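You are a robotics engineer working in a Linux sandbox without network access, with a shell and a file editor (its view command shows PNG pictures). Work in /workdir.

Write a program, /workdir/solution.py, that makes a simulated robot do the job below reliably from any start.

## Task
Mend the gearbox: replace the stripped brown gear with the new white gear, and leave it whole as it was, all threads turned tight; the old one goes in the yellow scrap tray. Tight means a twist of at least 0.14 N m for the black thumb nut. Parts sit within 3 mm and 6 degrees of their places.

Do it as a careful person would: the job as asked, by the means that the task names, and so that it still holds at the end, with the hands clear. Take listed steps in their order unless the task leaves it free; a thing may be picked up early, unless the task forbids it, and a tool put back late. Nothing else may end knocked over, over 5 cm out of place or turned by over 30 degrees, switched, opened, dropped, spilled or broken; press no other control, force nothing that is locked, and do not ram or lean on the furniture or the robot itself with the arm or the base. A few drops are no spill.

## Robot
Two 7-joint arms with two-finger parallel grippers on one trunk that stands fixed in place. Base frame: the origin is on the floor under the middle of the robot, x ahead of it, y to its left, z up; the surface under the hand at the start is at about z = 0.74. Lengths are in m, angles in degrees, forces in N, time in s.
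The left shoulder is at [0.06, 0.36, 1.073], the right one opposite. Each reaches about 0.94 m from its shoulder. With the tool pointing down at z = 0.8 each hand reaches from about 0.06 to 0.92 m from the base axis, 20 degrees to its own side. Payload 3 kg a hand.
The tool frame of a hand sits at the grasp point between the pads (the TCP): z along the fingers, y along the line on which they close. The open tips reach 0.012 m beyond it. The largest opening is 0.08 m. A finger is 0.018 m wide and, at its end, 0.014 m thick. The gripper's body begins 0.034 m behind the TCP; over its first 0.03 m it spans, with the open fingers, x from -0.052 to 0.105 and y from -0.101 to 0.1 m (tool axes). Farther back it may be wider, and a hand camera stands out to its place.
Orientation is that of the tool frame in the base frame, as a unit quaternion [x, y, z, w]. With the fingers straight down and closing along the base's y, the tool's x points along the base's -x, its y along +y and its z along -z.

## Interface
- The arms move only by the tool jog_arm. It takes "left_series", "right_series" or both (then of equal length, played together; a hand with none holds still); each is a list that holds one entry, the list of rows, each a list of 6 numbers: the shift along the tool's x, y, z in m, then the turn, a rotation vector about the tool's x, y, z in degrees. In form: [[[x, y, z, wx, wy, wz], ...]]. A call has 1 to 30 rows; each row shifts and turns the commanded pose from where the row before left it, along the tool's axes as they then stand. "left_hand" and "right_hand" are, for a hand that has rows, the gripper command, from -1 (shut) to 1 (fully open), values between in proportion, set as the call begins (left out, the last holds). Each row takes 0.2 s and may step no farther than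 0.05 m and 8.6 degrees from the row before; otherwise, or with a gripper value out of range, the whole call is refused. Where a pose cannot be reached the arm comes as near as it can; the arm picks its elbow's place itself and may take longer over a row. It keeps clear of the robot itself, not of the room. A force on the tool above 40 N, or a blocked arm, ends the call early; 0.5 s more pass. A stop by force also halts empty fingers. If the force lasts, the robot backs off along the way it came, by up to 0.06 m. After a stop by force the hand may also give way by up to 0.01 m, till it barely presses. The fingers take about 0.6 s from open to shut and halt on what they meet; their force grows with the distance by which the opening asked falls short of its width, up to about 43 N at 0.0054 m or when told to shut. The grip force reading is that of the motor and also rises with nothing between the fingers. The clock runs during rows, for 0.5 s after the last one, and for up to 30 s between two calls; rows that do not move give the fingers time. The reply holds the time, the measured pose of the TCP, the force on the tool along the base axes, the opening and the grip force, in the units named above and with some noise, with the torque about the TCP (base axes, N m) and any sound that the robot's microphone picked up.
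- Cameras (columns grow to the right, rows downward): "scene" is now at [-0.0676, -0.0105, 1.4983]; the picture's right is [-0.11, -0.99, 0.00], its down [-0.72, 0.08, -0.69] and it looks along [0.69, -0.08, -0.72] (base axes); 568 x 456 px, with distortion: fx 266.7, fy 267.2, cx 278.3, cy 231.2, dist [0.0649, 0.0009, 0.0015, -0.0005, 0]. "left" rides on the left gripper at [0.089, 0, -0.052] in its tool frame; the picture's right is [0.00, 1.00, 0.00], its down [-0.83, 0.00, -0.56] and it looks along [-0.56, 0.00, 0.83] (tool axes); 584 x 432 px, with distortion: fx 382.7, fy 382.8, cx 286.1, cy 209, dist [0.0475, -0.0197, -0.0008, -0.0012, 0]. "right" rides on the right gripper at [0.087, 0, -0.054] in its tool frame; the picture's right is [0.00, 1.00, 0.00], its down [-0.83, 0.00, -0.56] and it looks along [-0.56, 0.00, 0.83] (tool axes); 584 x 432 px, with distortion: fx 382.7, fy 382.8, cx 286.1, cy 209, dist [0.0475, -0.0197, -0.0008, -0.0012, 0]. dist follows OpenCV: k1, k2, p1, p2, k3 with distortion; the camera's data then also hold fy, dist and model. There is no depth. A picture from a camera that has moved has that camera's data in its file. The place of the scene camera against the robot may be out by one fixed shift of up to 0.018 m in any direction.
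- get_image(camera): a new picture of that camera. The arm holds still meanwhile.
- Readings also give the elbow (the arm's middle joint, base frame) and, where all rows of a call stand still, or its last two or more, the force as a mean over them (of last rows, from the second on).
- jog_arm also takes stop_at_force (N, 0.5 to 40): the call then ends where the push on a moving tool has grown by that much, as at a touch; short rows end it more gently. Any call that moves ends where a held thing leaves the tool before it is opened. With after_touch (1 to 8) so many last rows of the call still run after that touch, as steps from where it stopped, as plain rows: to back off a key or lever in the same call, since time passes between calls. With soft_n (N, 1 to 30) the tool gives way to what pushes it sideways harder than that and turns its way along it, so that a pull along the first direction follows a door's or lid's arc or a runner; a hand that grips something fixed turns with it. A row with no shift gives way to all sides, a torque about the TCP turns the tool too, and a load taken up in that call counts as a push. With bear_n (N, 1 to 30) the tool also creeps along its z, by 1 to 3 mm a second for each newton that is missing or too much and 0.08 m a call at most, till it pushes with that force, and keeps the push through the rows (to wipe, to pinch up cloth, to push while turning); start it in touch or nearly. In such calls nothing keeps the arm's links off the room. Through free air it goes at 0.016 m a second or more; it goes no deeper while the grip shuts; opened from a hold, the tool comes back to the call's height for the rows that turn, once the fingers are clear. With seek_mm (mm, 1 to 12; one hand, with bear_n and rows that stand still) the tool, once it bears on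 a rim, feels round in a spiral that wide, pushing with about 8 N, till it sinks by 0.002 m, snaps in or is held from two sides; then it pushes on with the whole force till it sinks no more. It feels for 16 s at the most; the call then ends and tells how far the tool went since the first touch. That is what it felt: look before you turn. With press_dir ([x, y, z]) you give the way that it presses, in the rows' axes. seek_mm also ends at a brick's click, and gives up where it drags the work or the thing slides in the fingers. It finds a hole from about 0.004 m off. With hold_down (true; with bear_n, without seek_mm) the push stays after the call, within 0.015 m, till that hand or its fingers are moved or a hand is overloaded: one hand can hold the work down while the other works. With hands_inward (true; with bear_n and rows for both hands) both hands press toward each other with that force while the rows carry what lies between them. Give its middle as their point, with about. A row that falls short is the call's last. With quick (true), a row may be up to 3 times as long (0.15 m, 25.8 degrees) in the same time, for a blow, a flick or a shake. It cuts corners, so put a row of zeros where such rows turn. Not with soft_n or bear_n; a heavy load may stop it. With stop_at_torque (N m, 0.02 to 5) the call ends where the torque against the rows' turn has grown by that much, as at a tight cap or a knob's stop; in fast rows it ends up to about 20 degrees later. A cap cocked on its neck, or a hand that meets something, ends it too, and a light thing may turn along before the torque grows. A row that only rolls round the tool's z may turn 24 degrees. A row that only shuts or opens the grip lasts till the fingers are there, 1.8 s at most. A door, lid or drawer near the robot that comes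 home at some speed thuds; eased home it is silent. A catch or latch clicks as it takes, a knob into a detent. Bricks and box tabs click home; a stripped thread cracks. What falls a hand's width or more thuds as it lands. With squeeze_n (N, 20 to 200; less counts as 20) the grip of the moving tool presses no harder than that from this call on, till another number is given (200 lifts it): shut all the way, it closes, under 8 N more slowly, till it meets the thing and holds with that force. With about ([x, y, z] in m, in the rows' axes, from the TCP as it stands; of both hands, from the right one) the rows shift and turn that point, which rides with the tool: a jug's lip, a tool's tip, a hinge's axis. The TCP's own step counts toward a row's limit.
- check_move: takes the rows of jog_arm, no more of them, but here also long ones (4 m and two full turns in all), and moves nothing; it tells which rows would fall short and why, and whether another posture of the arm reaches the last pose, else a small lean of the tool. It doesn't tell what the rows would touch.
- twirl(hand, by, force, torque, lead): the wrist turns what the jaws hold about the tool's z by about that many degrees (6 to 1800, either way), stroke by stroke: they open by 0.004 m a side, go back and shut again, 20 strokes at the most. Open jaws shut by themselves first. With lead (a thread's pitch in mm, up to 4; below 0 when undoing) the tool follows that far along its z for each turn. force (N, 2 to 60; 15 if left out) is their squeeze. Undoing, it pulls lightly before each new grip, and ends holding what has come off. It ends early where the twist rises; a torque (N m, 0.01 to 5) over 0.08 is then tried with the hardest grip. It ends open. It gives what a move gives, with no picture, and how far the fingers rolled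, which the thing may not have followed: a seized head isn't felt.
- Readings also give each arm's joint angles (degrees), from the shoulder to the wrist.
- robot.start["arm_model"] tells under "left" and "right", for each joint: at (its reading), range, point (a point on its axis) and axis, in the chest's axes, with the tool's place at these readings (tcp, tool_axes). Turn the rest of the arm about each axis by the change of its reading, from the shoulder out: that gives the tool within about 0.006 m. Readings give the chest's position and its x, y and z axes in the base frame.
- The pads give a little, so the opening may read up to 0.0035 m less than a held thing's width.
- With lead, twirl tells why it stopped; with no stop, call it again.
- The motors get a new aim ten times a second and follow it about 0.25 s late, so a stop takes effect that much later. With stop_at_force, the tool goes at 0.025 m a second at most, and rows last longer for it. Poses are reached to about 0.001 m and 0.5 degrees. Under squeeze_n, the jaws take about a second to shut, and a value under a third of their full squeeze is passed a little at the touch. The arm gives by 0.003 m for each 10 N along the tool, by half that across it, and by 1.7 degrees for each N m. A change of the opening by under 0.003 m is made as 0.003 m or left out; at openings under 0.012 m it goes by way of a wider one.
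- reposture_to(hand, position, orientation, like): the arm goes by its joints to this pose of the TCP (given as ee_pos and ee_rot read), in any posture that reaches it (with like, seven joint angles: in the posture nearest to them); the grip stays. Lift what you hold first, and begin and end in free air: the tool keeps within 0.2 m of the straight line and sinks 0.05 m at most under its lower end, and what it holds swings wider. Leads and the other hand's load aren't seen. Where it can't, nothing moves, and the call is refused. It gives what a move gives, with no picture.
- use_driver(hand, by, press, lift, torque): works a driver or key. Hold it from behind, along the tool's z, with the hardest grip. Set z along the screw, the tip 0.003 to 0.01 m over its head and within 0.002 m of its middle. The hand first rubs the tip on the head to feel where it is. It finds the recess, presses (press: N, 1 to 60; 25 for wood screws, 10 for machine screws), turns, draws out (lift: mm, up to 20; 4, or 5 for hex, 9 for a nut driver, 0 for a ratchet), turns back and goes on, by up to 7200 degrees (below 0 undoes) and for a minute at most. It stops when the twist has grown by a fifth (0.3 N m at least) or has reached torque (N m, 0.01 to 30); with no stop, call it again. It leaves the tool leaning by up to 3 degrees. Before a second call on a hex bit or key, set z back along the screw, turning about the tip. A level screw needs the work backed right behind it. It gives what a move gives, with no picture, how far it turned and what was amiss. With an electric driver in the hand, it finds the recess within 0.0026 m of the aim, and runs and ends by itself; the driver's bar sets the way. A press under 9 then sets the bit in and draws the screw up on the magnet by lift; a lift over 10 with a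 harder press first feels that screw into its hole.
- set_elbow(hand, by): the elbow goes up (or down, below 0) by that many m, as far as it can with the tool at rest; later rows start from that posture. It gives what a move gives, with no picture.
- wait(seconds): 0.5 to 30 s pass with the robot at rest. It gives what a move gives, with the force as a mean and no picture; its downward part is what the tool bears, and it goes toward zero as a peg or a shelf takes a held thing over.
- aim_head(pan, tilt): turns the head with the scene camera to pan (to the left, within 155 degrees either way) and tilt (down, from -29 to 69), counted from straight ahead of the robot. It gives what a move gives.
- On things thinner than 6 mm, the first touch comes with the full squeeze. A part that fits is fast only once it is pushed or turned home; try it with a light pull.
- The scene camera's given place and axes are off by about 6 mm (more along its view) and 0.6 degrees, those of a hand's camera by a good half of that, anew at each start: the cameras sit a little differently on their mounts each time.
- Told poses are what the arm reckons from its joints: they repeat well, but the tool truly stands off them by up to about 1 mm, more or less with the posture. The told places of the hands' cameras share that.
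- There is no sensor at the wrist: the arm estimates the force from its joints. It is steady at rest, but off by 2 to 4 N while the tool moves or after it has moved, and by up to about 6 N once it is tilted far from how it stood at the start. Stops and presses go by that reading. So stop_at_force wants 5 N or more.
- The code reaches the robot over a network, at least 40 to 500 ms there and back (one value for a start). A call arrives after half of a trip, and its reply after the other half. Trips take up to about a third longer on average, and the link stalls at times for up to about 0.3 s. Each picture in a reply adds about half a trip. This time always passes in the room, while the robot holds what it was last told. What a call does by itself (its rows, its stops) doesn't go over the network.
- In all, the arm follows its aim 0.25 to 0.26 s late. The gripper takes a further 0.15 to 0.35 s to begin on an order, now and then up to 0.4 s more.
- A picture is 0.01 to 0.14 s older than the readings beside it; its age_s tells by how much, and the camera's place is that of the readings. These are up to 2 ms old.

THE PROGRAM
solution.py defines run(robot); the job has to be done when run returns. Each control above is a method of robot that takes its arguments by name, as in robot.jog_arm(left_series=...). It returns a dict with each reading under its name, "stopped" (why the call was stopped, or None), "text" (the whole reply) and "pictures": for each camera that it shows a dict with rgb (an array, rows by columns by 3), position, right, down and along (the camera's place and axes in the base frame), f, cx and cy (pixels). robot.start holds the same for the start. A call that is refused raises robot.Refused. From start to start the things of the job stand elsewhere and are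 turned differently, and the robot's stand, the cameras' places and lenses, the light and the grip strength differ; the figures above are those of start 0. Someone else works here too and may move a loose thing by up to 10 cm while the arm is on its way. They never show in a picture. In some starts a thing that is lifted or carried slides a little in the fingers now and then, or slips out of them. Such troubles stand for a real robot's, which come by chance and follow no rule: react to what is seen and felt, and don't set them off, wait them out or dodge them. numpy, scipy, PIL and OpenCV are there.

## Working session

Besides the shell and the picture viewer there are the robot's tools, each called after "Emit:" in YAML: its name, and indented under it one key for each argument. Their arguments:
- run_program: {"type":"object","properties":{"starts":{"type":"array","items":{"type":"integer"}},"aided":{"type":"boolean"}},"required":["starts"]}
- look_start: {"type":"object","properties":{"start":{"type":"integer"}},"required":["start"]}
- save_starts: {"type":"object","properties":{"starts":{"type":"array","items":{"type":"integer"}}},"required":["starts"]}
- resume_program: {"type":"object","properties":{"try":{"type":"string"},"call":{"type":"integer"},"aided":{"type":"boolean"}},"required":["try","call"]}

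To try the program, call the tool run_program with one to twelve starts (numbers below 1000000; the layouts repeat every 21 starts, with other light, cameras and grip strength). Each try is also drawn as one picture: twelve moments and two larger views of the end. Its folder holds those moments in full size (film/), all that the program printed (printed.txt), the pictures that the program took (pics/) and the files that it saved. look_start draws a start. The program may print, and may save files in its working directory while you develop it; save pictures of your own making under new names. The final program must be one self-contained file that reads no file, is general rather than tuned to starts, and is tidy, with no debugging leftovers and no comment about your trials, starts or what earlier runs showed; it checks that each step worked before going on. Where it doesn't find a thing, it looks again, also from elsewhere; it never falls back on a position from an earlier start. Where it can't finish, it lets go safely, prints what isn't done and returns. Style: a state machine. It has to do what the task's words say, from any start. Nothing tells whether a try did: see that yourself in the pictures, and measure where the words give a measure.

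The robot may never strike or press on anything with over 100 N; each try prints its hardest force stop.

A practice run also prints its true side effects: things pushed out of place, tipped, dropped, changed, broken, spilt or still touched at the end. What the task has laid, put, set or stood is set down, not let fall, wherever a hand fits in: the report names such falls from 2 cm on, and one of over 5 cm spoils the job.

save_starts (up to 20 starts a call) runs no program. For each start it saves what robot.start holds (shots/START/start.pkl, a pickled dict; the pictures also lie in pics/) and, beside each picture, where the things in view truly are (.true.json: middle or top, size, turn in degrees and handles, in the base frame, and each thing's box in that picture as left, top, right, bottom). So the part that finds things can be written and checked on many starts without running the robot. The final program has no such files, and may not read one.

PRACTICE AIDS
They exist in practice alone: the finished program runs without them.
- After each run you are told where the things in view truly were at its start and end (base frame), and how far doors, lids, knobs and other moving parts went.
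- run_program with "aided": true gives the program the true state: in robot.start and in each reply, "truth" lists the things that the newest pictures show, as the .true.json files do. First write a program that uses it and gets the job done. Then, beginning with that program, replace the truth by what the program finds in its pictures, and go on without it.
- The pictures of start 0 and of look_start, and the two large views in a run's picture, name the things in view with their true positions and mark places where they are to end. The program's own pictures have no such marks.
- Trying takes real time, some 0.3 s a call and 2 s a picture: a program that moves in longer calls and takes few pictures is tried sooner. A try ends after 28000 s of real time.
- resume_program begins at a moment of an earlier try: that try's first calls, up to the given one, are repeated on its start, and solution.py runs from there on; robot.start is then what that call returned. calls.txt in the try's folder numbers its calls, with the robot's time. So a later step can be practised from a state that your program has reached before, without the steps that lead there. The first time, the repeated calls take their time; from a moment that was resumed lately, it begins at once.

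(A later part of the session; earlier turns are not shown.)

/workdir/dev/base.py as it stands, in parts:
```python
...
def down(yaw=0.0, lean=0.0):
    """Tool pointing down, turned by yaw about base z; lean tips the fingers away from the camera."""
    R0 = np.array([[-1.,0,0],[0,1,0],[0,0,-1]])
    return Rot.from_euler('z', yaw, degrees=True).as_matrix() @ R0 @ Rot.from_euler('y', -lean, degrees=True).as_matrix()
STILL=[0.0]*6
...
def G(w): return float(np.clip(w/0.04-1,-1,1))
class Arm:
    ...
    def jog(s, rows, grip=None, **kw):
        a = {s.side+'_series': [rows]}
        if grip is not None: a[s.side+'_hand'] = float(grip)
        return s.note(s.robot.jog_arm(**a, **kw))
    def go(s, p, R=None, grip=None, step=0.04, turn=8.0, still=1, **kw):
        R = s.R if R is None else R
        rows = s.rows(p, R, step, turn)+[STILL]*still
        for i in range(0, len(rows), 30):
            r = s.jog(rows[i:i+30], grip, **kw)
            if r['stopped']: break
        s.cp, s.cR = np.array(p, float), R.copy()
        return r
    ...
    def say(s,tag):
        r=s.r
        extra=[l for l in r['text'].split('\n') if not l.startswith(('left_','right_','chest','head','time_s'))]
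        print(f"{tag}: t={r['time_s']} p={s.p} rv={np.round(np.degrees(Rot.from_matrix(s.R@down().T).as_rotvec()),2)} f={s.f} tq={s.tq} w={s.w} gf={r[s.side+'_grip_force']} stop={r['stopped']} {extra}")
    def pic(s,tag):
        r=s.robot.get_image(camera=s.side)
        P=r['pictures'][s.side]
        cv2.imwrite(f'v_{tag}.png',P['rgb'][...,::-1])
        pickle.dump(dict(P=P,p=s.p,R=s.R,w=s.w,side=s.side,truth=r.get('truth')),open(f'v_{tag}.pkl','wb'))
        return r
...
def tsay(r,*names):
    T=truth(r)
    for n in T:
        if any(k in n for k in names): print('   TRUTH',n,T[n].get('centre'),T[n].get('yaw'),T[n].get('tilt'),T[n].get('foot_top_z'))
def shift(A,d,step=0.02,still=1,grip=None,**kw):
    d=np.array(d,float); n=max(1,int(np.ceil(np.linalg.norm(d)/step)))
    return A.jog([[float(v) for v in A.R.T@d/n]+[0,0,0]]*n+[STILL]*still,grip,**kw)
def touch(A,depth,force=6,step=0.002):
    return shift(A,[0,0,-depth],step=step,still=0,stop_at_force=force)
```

View /workdir/tmp/a.png

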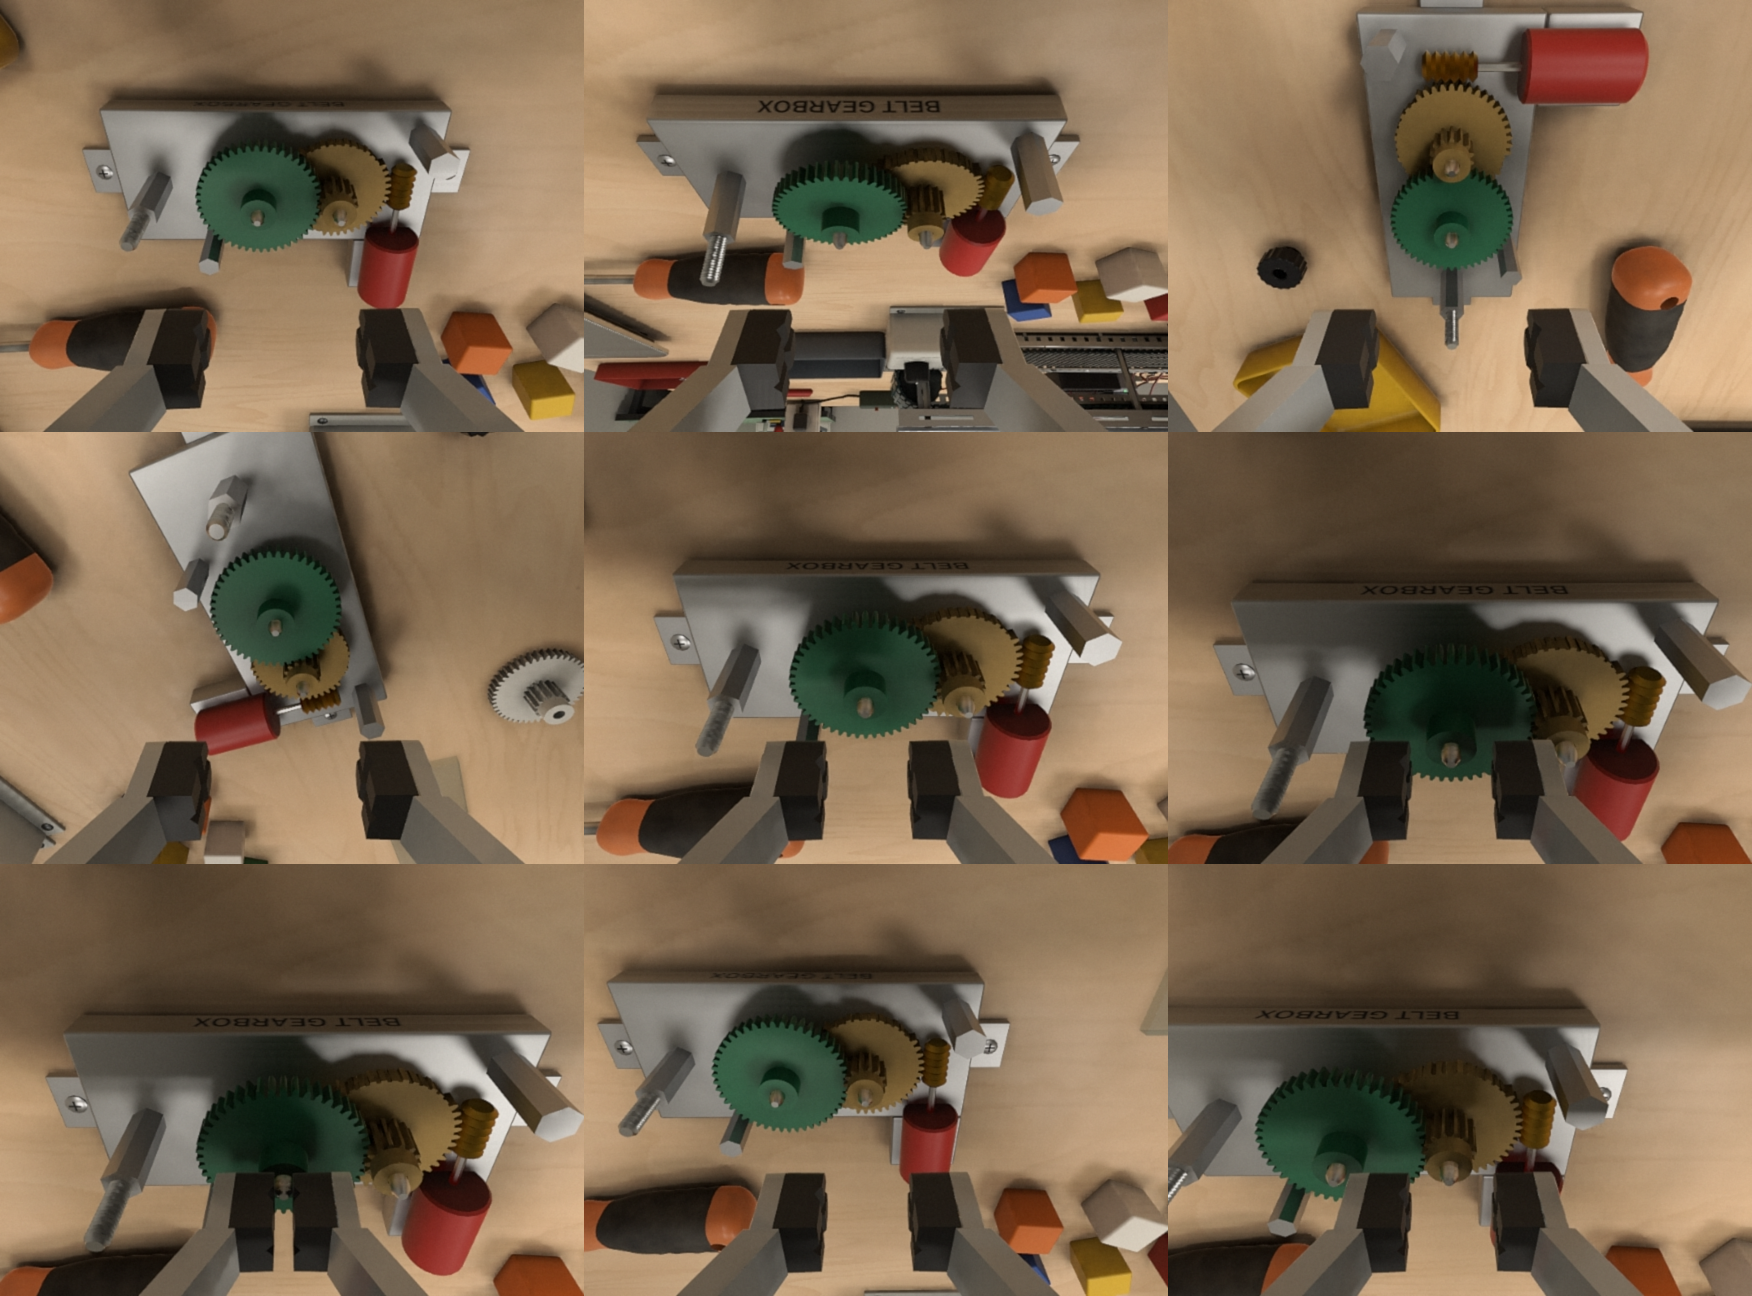

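View /workdir/tmp/b.png

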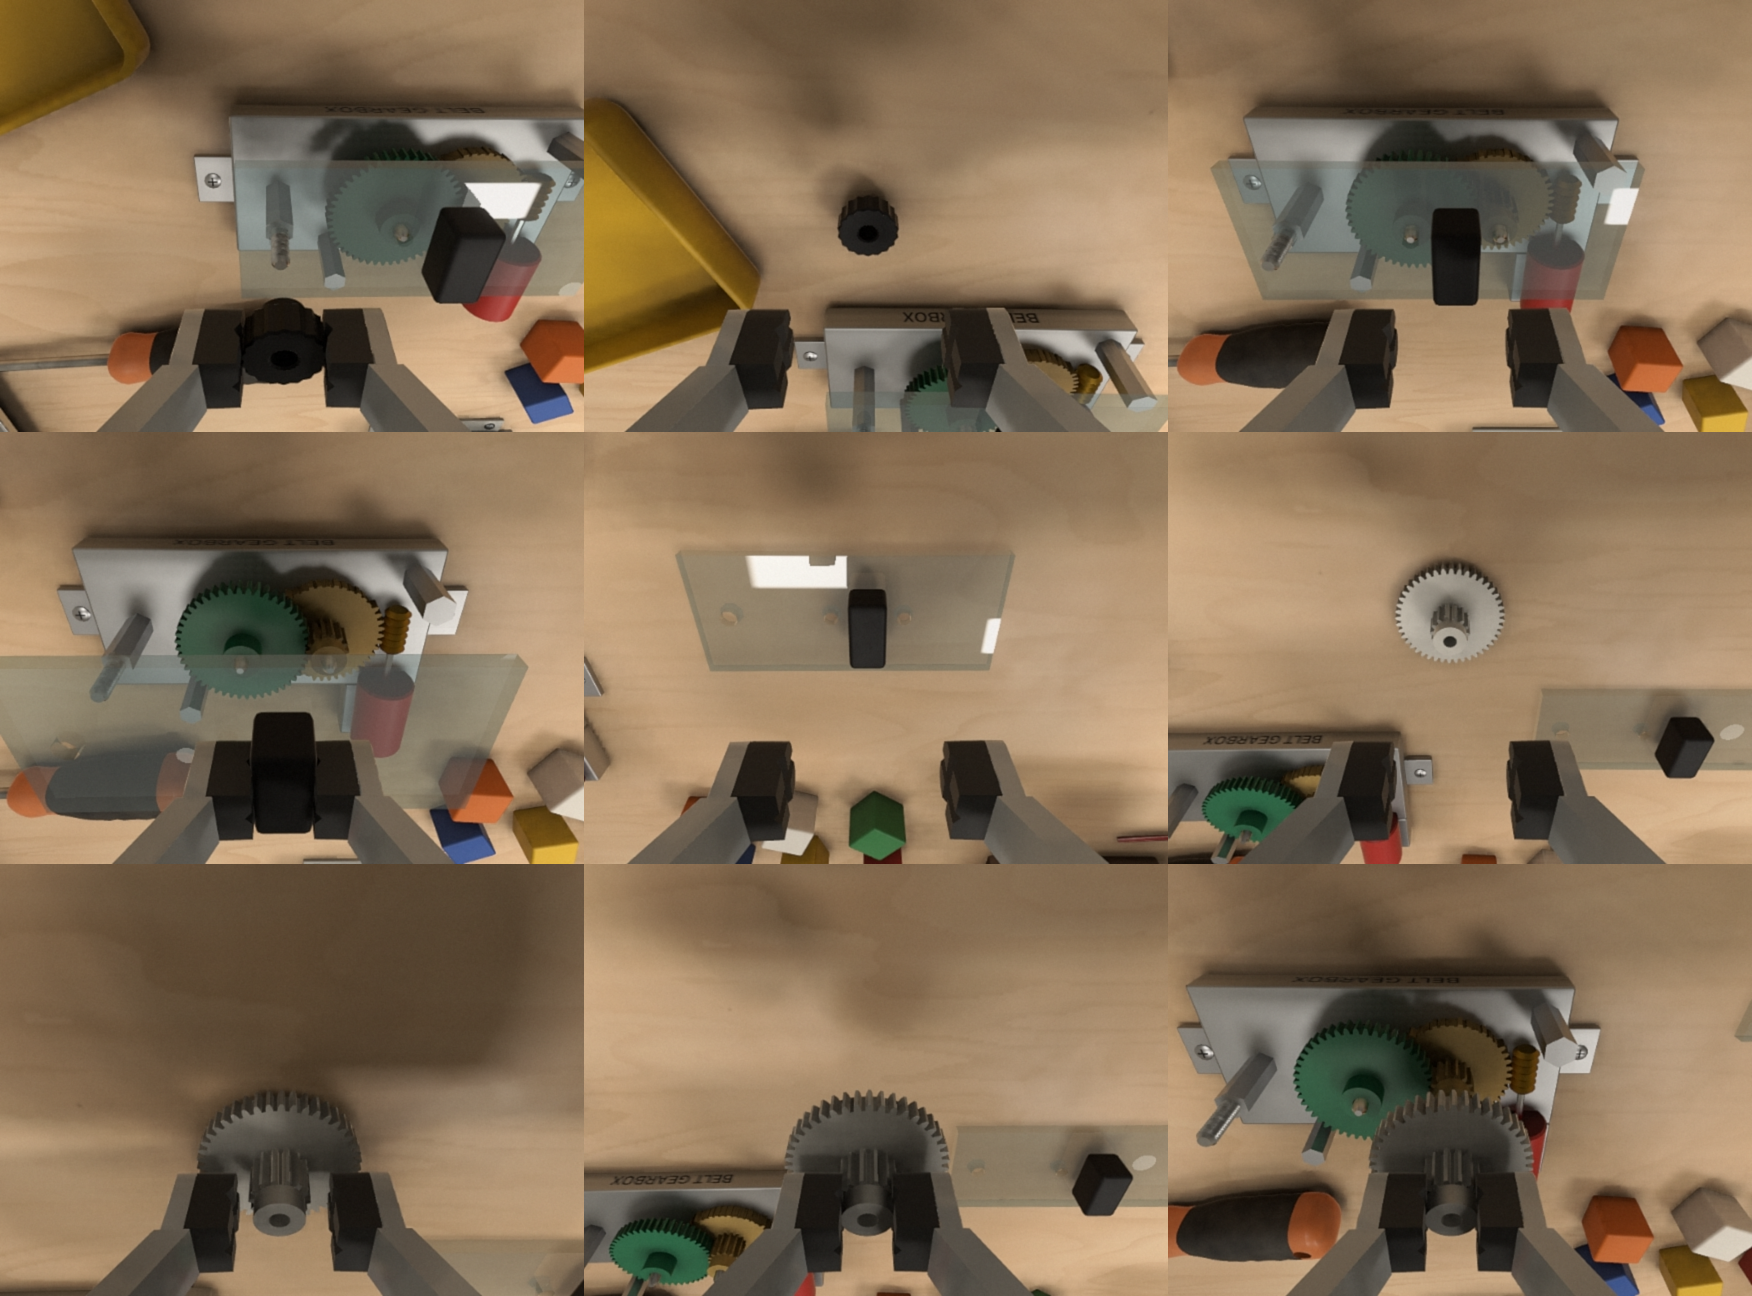

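```bash
cd /workdir && cat > dev/vt.py <<'E'
import numpy as np, cv2, pickle
from scipy.spatial.transform import Rotation as Rot
np.set_printoptions(suppress=True, linewidth=200, precision=4)
class V:
    def __init__(s,f):
        d=pickle.load(open(f,'rb')); P=d['P']; s.d=d; s.name=f
        s.rgb=P['rgb']; s.K=(P['f'],P['fy'],P['cx'],P['cy']); s.dist=np.array(P['dist'])
        s.c0=np.array(P['position']); R=np.array([P['right'],P['down'],P['along']]).T
        s.R0=Rot.from_matrix(R).as_matrix(); s.set(np.zeros(6))
    def set(s,h):
        s.c=s.c0+s.R0@h[:3]; s.R=s.R0@Rot.from_rotvec(h[3:]).as_matrix()
    def proj(s,X):
        q=(np.asarray(X)-s.c)@s.R; x=q[...,0]/q[...,2]; y=q[...,1]/q[...,2]
        k1,k2,p1,p2,k3=s.dist; r2=x*x+y*y; g=1+r2*(k1+r2*(k2+r2*k3))
        return np.stack([s.K[0]*(x*g+2*p1*x*y+p2*(r2+2*x*x))+s.K[2], s.K[1]*(y*g+p1*(r2+2*y*y)+2*p2*x*y)+s.K[3]],-1)
    def ray(s,uv):
        K=np.array([[s.K[0],0,s.K[2]],[0,s.K[1],s.K[3]],[0,0,1]])
        n=cv2.undistortPoints(np.array(uv,float).reshape(-1,1,2),K,s.dist).reshape(-1,2)
        d=np.c_[n,np.ones(len(n))]@s.R.T
        return d/np.linalg.norm(d,axis=1)[:,None]
    def at(s,uv,z):
        d=s.ray(uv); return s.c+d*((z-s.c[2])/d[:,2])[:,None]
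    def rect(s,x0,x1,y0,y1,z,res):
        xs=np.arange(x0,x1,res); ys=np.arange(y0,y1,res)
        X,Y=np.meshgrid(xs,ys,indexing='ij')
        uv=s.proj(np.stack([X,Y,np.full_like(X,z)],-1)).astype(np.float32)
        return cv2.remap(s.rgb,uv[...,0],uv[...,1],cv2.INTER_CUBIC)
def crop(v,box,k,gamma=0.7,grid=10):
    l,t,r,b=box
    a=v.rgb[t:b,l:r,::-1]
    a=cv2.resize(a,None,fx=k,fy=k,interpolation=cv2.INTER_CUBIC)
    a=(255*(a/255.)**gamma).astype(np.uint8)
    if grid:
        for u in range((l//grid+1)*grid,r,grid):
            x=int((u-l+0.5)*k); cv2.line(a,(x,0),(x,8),(0,0,255),1)
            if u%(2*grid)==0: cv2.putText(a,str(u),(x-12,20),0,0.4,(0,0,255),1)
        for u in range((t//grid+1)*grid,b,grid):
            y=int((u-t+0.5)*k); cv2.line(a,(0,y),(8,y),(0,0,255),1)
            if u%(2*grid)==0: cv2.putText(a,str(u),(10,y+4),0,0.4,(0,0,255),1)
    return a
E
cd dev && python3 -c "
from vt import *
D='../runs/007_start0/v_'
cv2.imwrite('../tmp/a.png',crop(V(D+'open_0_0.pkl'),(70,80,490,320),4))
cv2.imwrite('../tmp/b.png',crop(V(D+'open_0_25.pkl'),(45,80,505,300),4))
"
```

```text
(no output)
```

View /workdir/tmp/a.png

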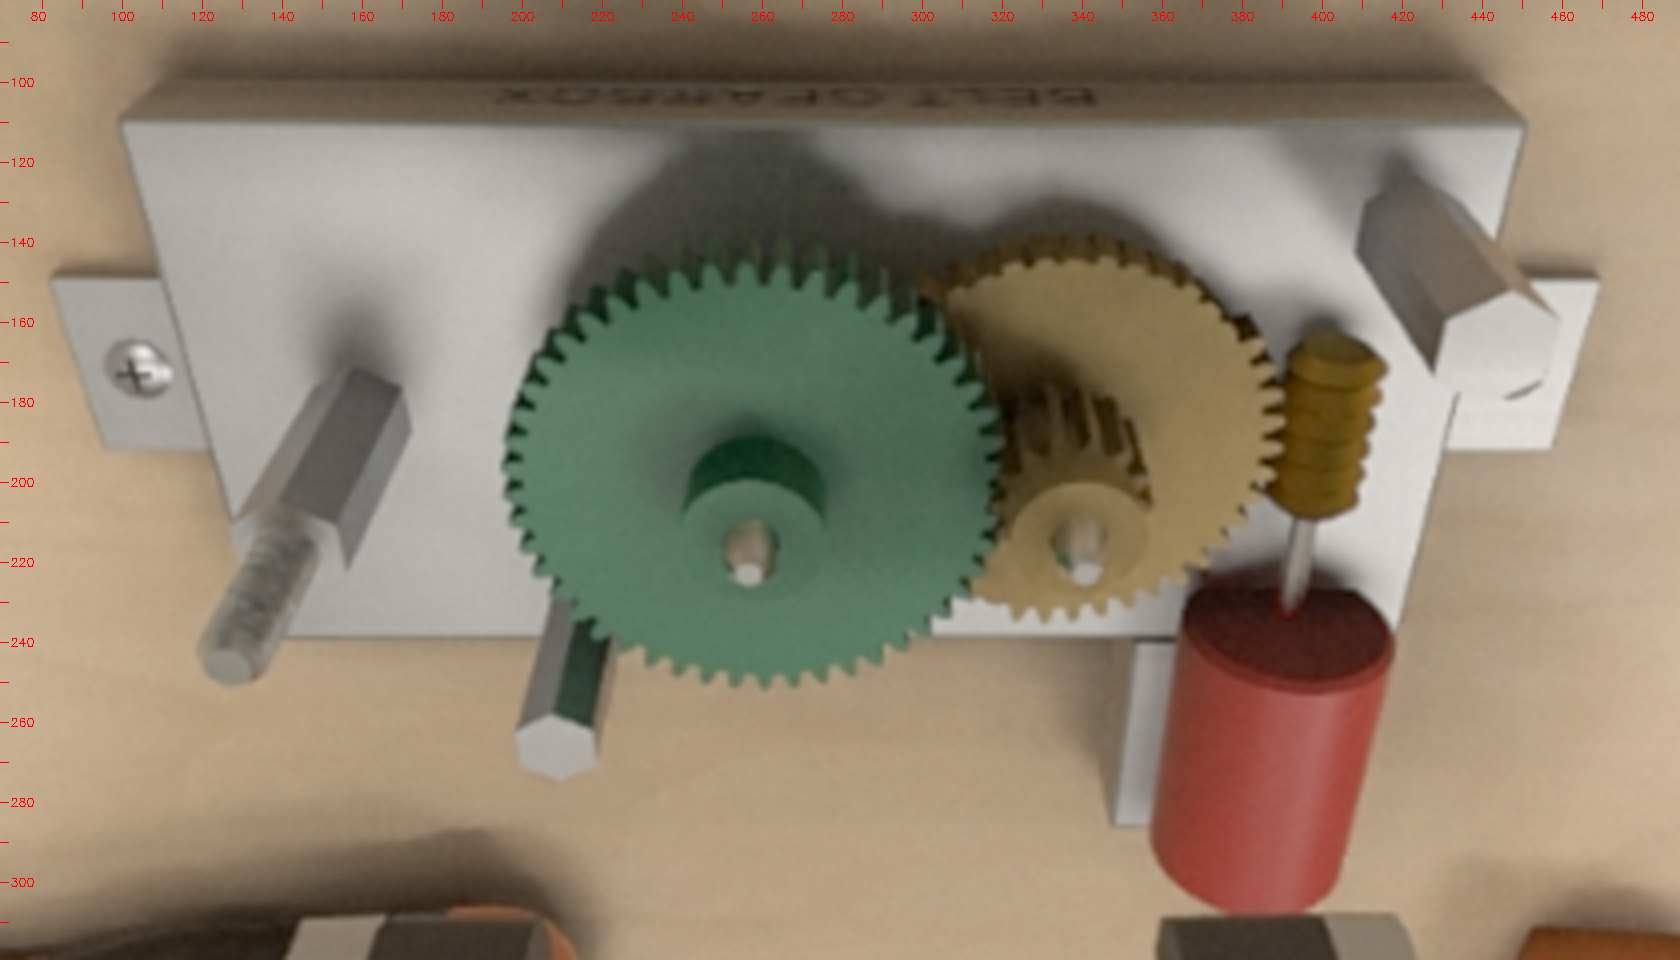

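View /workdir/tmp/b.png

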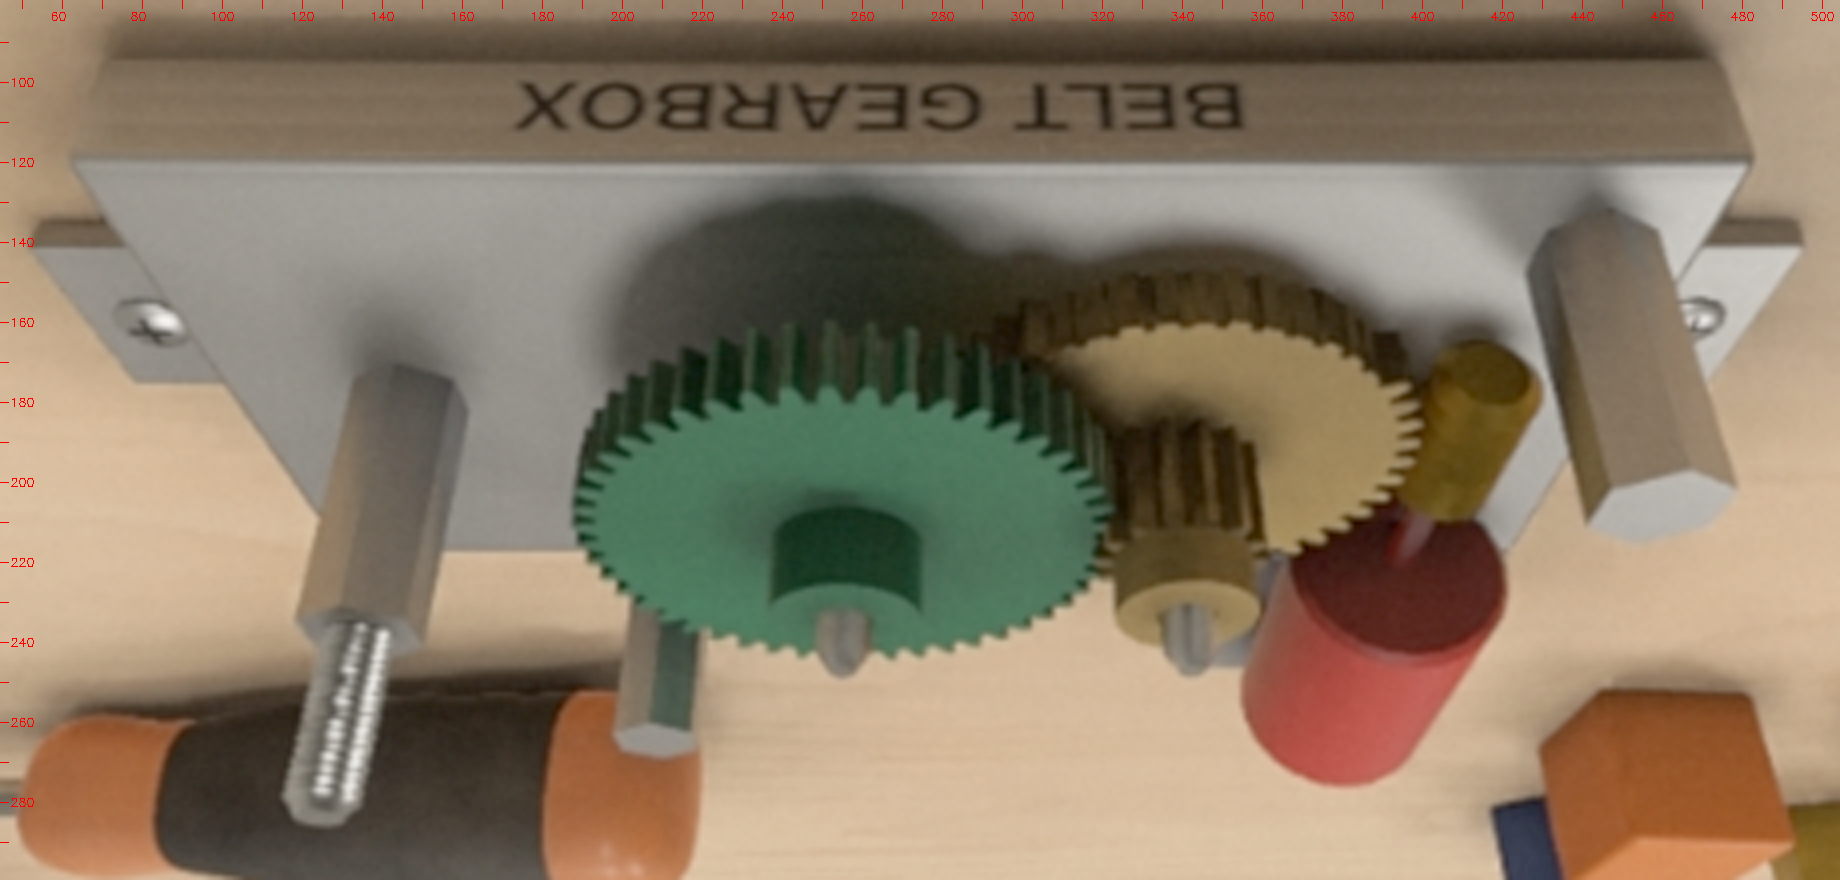

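```bash
cd /workdir/dev && python3 -c "
from vt import *
D='../runs/007_start0/v_'
a=V(D+'open_0_0.pkl'); b=V(D+'open_0_25.pkl')
pts={'nl':((121,119),(70,158)),'nr':((1526,124),(1753,160)),'nlb':((170,77),(108,59)),'tabl':((52,277),(32,246)),'tablf':((104,450),(136,382)),'tabr':((1599,280),(1803,246)),'screw':((135,372),(150,325)),'stud':((229,665),(320,816)),'gt':((749,572),(842,670)),'bt':((1085,572),(1191,670)),'s1':((557,746),(655,739)),'s2':((1495,345),(1663,505)),'ghub':((754,540),(846,612)),'s0':((290,540),(358,632)),'gwheel_near':((748,262),(830,385)),'bwheel':((1110,252),(1230,322)),'motor_top':((1300,693),(1400,660))}
for n,(p,q) in pts.items():
    da=a.ray([[70+p[0]/4-.5,80+p[1]/4-.5]])[0]; db=b.ray([[45+q[0]/4-.5,80+q[1]/4-.5]])[0]
    t=np.linalg.lstsq(np.c_[da,-db],b.c-a.c,rcond=None)[0]
    X=a.c+t[0]*da; Y=b.c+t[1]*db
    print(n,np.round(((X+Y)/2-[.735,.021,.74])*1000,1),round(np.linalg.norm(X-Y)*1000,2))
ims=[]
for n,z in [('open_0_0',0.7705),('open_-90_0',0.7705),('open_-90_0',0.7595)]:
    v=V(D+n+'.pkl'); ims.append(v.rect(0.695,0.775,-0.01,0.085,z,0.00015)[...,::-1])
v=V(D+'white_above2.pkl'); ims.append(v.rect(0.589,0.669,0.075,0.17,0.745,0.00015)[:ims[0].shape[0],:ims[0].shape[1],::-1])
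ims=[cv2.resize(i,(634,534)) for i in ims]
cv2.imwrite('../tmp/a.png',np.vstack([np.hstack(ims[:2]),np.hstack(ims[2:])]))
"
```

```text
nl [-36.8 -61.8   7.8] 1.56
nr [-36.7  72.3   7.9] 1.04
nlb [-37.6 -60.9  -2.2] 1.05
tabl [-15.9 -78.4  -1.2] 1.68
tablf [  6.5 -79.4  -1.8] 1.64
tabr [-16.   88.5  -1.2] 1.12
screw [ -4.4 -72.6  -0.9] 1.49
stud [ -4.2 -44.9  50.3] 1.27
gt [-4.6 -1.7 37.2] 0.43
bt [-4.7 29.4 37.3] 0.25
s1 [ 21.2 -23.1  32.9] 0.55
s2 [-26.3  63.4  33.5] 0.81
ghub [-4.  -1.6 31.2] 0.42
s0 [ -5.9 -44.5  34.1] 1.16
gwheel_near [-30.4  -1.4  25. ] 0.56
bwheel [-27.6  31.8  16.7] 1.31
motor_top [21.8 56.5 23.6] 0.92
```

View /workdir/tmp/a.png

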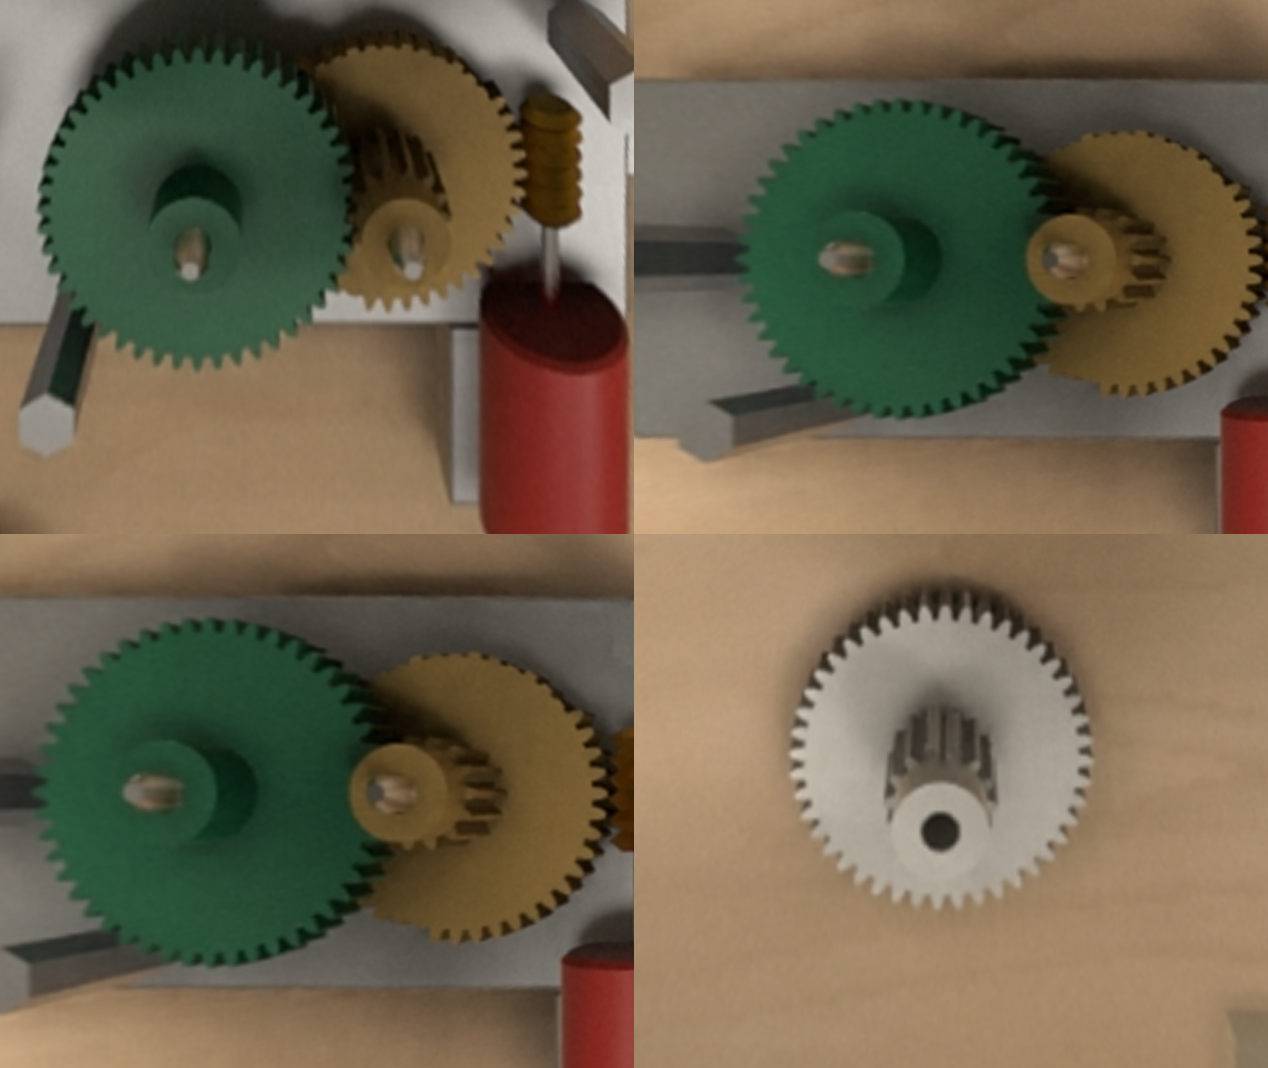

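```bash
cd /workdir && sed -i "s/extra=\[l for l in r\['text'\].split('\\\\n') if not l.startswith(('left_','right_','chest','head','time_s'))\]/extra=[l for l in r['text'].split('\\\\n') if not l.startswith(('left_','right_','chest','head','time_s','left joints','right joints','stops so','stopped'))]/; s/stop={r\['stopped'\]} /stop={str(r['stopped'])[:110]} /" dev/base.py && grep -n "extra" dev/base.py | cut -c1-200; cat > dev/ex5.py <<'E'
def seat(A,tag,xy,R,zs):
    A.go([*xy,zs+0.034],R,still=2); A.say(tag+' over'); A.pic(tag+'_over')
    touch(A,0.04,force=7); A.say(tag+' touch'); tsay(A.pic(tag+'_touch'),'gear')
    for k in range(3):
        if A.p[2]<zs+0.001: break
        A.jog([[0,0,0,0,0,1.5]]*8,bear_n=6); A.say(tag+' turn'); tsay(A.pic(tag+f'_turn{k}'),'gear')
    A.jog([STILL]*4,grip=G(0.021)); A.say('open')
    shift(A,[0,0,0.04]); tsay(A.pic(tag+'_done'),'gear')
def run(robot):
    A = Arm(robot,'left',robot.start)
    R=down(0)
    shift(A,[0,0,0.02],step=0.01)
    A.go([0.65,-0.02,0.80],R); A.go([0.65,-0.02,0.765],R)
    touch(A,0.025); A.say('nut touch')
    A.jog([STILL]*4,grip=G(0.03))
    shift(A,[0,0,0.08])
    A.go([0.735,0.035,0.83],R)
    A.go([0.735,0.035,0.798],R,step=0.01)
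    A.jog([STILL]*5,grip=-1,squeeze_n=30); A.say('cover shut')
    shift(A,[0,0,0.03],step=0.005)
    A.go([0.70,0.24,0.83],R)
    A.go([0.70,0.24,0.768],R)
    touch(A,0.025); A.say('cover touch')
    A.jog([STILL]*4,grip=G(0.022))
    shift(A,[0,0,0.07])
    R=down(-60)
    A.go([0.735,0.021,0.81],R,grip=G(0.022)); A.pic('green_above')
    A.go([0.735,0.021,0.79],R)
    touch(A,0.02); A.say('green touch')
    shift(A,[0,0,0.001]); A.say('green at'); A.pic('green_at')
    A.jog([STILL]*5,grip=-1,squeeze_n=30); A.say('green shut'); A.pic('green_shut'); zg=A.p[2]
    shift(A,[0,0,0.03],step=0.003); A.say('green up'); 
    if A.r['stopped']: return
    shift(A,[0,0,0.01],step=0.01); A.say('green up'); tsay(A.pic('green_held'),'gear')
    A.go([0.63,0.04,0.82],R); A.pic('green_held2')
    A.go([0.63,0.04,0.78],R)
    touch(A,0.025); A.say('green touch table'); zgt=A.p[2]
    A.jog([STILL]*4,grip=G(0.022)); A.say('open')
    shift(A,[0,0,0.05]); tsay(A.pic('green_table'),'gear')
    A.go([0.735,0.052,0.82],R,grip=G(0.022)); A.pic('brown_above')
    A.go([0.735,0.052,0.778],R,step=0.01)
    A.jog([STILL]*5,grip=-1,squeeze_n=30); A.say('brown shut'); A.pic('brown_shut')
    shift(A,[0,0,0.03],step=0.003); A.say('brown up'); 
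    if A.r['stopped']: return
    shift(A,[0,0,0.012],step=0.01); A.say('brown up'); tsay(A.pic('brown_held'),'gear')
    A.go([0.666,-0.131,0.82],R); A.pic('brown_held2')
    A.go([0.666,-0.131,0.78],R)
    touch(A,0.025); A.say('brown touch tray')
    A.jog([STILL]*4,grip=G(0.022)); A.say('open')
    shift(A,[0,0,0.07]); tsay(A.pic('brown_tray'),'gear')
    c=np.array([0.735,0.03,0.77])
    for yaw,lean,dist in [(0,25,0.06),(-60,0,0.07)]:
        Rk=down(yaw,lean); A.go(c-Rk[:,2]*dist,Rk); A.pic(f'bare_{yaw}_{lean}')
    A.go([0.629,0.123,0.80],R,grip=G(0.024)); A.pic('white_above')
    A.go([0.629,0.123,0.764],R,step=0.01)
    A.jog([STILL]*5,grip=-1,squeeze_n=30); A.say('white shut'); A.pic('white_shut')
    shift(A,[0,0,0.06],step=0.01); A.say('white up'); tsay(A.pic('white_held'),'gear')
    seat(A,'white',[0.735,0.052],R,0.778)
    A.go([0.63,0.04,0.82],R,grip=G(0.022)); A.go([0.63,0.04,zgt],R,step=0.01)
    A.jog([STILL]*5,grip=-1,squeeze_n=30); A.say('green shut'); A.pic('green_shut2')
    shift(A,[0,0,0.06],step=0.01)
    seat(A,'green',[0.735,0.021],R,zg)
E
cat dev/base.py dev/ex5.py > solution.py
```

```text
51:        extra=[l for l in r['text'].split('\n') if not l.startswith(('left_','right_','chest','head','time_s','left joints','right joints','stops so','stopped'))]
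52:        print(f"{tag}: t={r['time_s']} p={s.p} rv={np.round(np.degrees(Rot.from_matrix(s.R@down().T).as_rotvec()),2)} f={s.f} tq={s.tq} w={s.w} gf={r[s.side+'_grip_force']} stop={str(r['stopped'])[
```

Emit:
resume_program:
  try: "runs/005_start0"
  call: 22
  aided: true

```text
start 0: the program ran to its end; ended at 341 s after 78 calls; force stops 0; side effects: none; picture: runs/008_start0/film.png
truly, at the start (base frame, m): new white gear middle [0.629, 0.123, 0.751], turned -67.0 degrees; large green gear middle [0.735, 0.021, 0.766], turned -90.0 degrees; clear gearbox cover middle [0.735, 0.028, 0.788], turned -90.0 degrees; black thumb nut middle [0.735, -0.022, 0.79], turned -90.0 degrees; stripped brown gear middle [0.735, 0.052, 0.765], turned -90.0 degrees; scrap top [0.666, -0.131, 0.744], turned -66.0 degrees; yellow scrap tray middle [0.666, -0.131, 0.751], turned -66.0 degrees; cross screwdriver middle [0.845, -0.11, 0.755], turned -82.0 degrees; white block middle [0.838, 0.194, 0.752], turned -22.0 degrees; green block middle [0.843, 0.246, 0.752], turned -39.0 degrees; orange block middle [0.843, 0.142, 0.752], turned -5.0 degrees; parts scale tare button middle [0.874, -0.325, 0.759], slid to -0.0 (shut 0.0, open 0.002); front carton flap middle [0.878, 0.387, 0.825], turned to 25.0 degrees (shut 180.0, open 0.0)
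truly, at the end (base frame, m): new white gear middle [0.735, 0.052, 0.765], turned -66.0 degrees; large green gear middle [0.735, 0.021, 0.766], turned -90.0 degrees; clear gearbox cover middle [0.7, 0.232, 0.75], turned -90.0 degrees; black thumb nut middle [0.65, -0.02, 0.747], turned -90.0 degrees; stripped brown gear middle [0.666, -0.129, 0.755], turned -91.0 degrees; scrap top [0.667, -0.131, 0.744], turned -66.0 degrees; cross screwdriver middle [0.845, -0.11, 0.755], turned -82.0 degrees; orange block middle [0.843, 0.142, 0.752], turned -5.0 degrees; yellow scrap tray middle [0.667, -0.131, 0.751], turned -66.0 degrees; blue block middle [0.885, 0.146, 0.752], turned -56.0 degrees; white block middle [0.838, 0.194, 0.752], turned -22.0 degrees; yellow block middle [0.89, 0.198, 0.752], turned -73.0 degrees; green block middle [0.843, 0.246, 0.752], turned -39.0 degrees; red block middle [0.885, 0.25, 0.752], turned -90.0 degrees; parts scale middle [0.96, -0.27, 0.749], turned -90.0 degrees; parts scale tare button middle [0.874, -0.325, 0.759], slid to -0.0 (shut 0.0, open 0.002)
truly, parts that move: parts scale tare button slides from 0 (shut) to 2 (open) mm: -0 at the start, -0 to -0 on the way, -0 at the end; front carton flap turns from 180 (shut) to 0 (open) degrees: 25 at the start, 25 to 25 on the way, 25 at the end; belt speed dial turns from -120 (shut) to 120 (open) degrees: 0 at the start, 0 to 0 on the way, 0 at the end
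-90.0 0 [0.74, 0.763]
   TRUTH clear gearbox cover [0.7, 0.232, 0.75] -90.0 0 [0.74, 0.761]
   TRUTH stripped brown gear [0.666, -0.129, 0.755] -91.0 0 [0.744, 0.766]
white over: t=308.5 p=[0.7352 0.0525 0.811 ] rv=[  0.36   0.12 -59.9 ] f=[-0.3  0.4  0.3] tq=[ 0.17  0.01 -0.07] w=0.0122 gf=25.7 stop=None []
white touch: t=313.9 p=[0.7349 0.0523 0.7783] rv=[  0.36   0.12 -59.9 ] f=[-1.9  0.8  1.1] tq=[ 0.04 -0.08  0.01] w=0.0122 gf=25.4 stop=stopped in row 19 (left hand): the force on the tool changed by as much as was asked; the commanded pose now l []
   TRUTH new white gear [0.735, 0.052, 0.765] -66.0 0 [0.754, 0.777]
   TRUTH large green gear [0.631, 0.039, 0.752] -90.0 0 [0.74, 0.763]
   TRUTH clear gearbox cover [0.7, 0.232, 0.75] -90.0 0 [0.74, 0.761]
   TRUTH stripped brown gear [0.666, -0.129, 0.755] -91.0 0 [0.744, 0.766]
open: t=316.5 p=[0.7349 0.0522 0.7783] rv=[  0.36   0.12 -59.9 ] f=[-1.4  1.1  0.9] tq=[ 0.06 -0.1   0.01] w=0.0212 gf=0.0 stop=None []
   TRUTH new white gear [0.735, 0.052, 0.765] -66.0 0 [0.754, 0.777]
   TRUTH large green gear [0.631, 0.039, 0.752] -90.0 0 [0.74, 0.763]
   TRUTH clear gearbox cover [0.7, 0.232, 0.75] -90.0 0 [0.74, 0.761]
   TRUTH stripped brown gear [0.666, -0.129, 0.755] -91.0 0 [0.744, 0.766]
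green shut: t=325.1 p=[0.6302 0.0392 0.7679] rv=[ -0.12   0.   -59.84] f=[-0.6  0.7  0.3] tq=[-0.03  0.03  0.12] w=0.0133 gf=27.6 stop=None []
green over: t=330.1 p=[0.7354 0.0206 0.8164] rv=[  0.24   0.24 -60.26] f=[0.  0.6 1.4] tq=[-0.01  0.   -0.13] w=0.0133 gf=27.2 stop=None []
green touch: t=335.8 p=[0.7345 0.0215 0.7824] rv=[  0.24   0.24 -60.26] f=[-0.3  1.9  0.8] tq=[-0.09  0.08 -0.03] w=0.0133 gf=28.3 stop=stopped in row 20 (left hand): the force on the tool changed by as much as was asked; the commanded pose now l []
   TRUTH new white gear [0.735, 0.052, 0.765] -66.0 0 [0.754, 0.777]
   TRUTH large green gear [0.735, 0.021, 0.766] -90.0 1 [0.753, 0.778]
   TRUTH clear gearbox cover [0.7, 0.232, 0.75] -90.0 0 [0.74, 0.761]
   TRUTH stripped brown gear [0.666, -0.129, 0.755] -91.0 0 [0.744, 0.766]
open: t=338.4 p=[0.7356 0.0213 0.7821] rv=[  0.24   0.24 -60.26] f=[0.1 1.4 0.5] tq=[-0.06  0.04 -0.05] w=0.0212 gf=0.0 stop=None []
   TRUTH new white gear [0.735, 0.052, 0.765] -66.0 0 [0.754, 0.777]
   TRUTH large green gear [0.735, 0.021, 0.766] -90.0 0 [0.754, 0.777]
   TRUTH clear gearbox cover [0.7, 0.232, 0.75] -90.0 0 [0.74, 0.761]
   TRUTH stripped brown gear [0.666, -0.129, 0.755] -91.0 0 [0.744, 0.766]
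```

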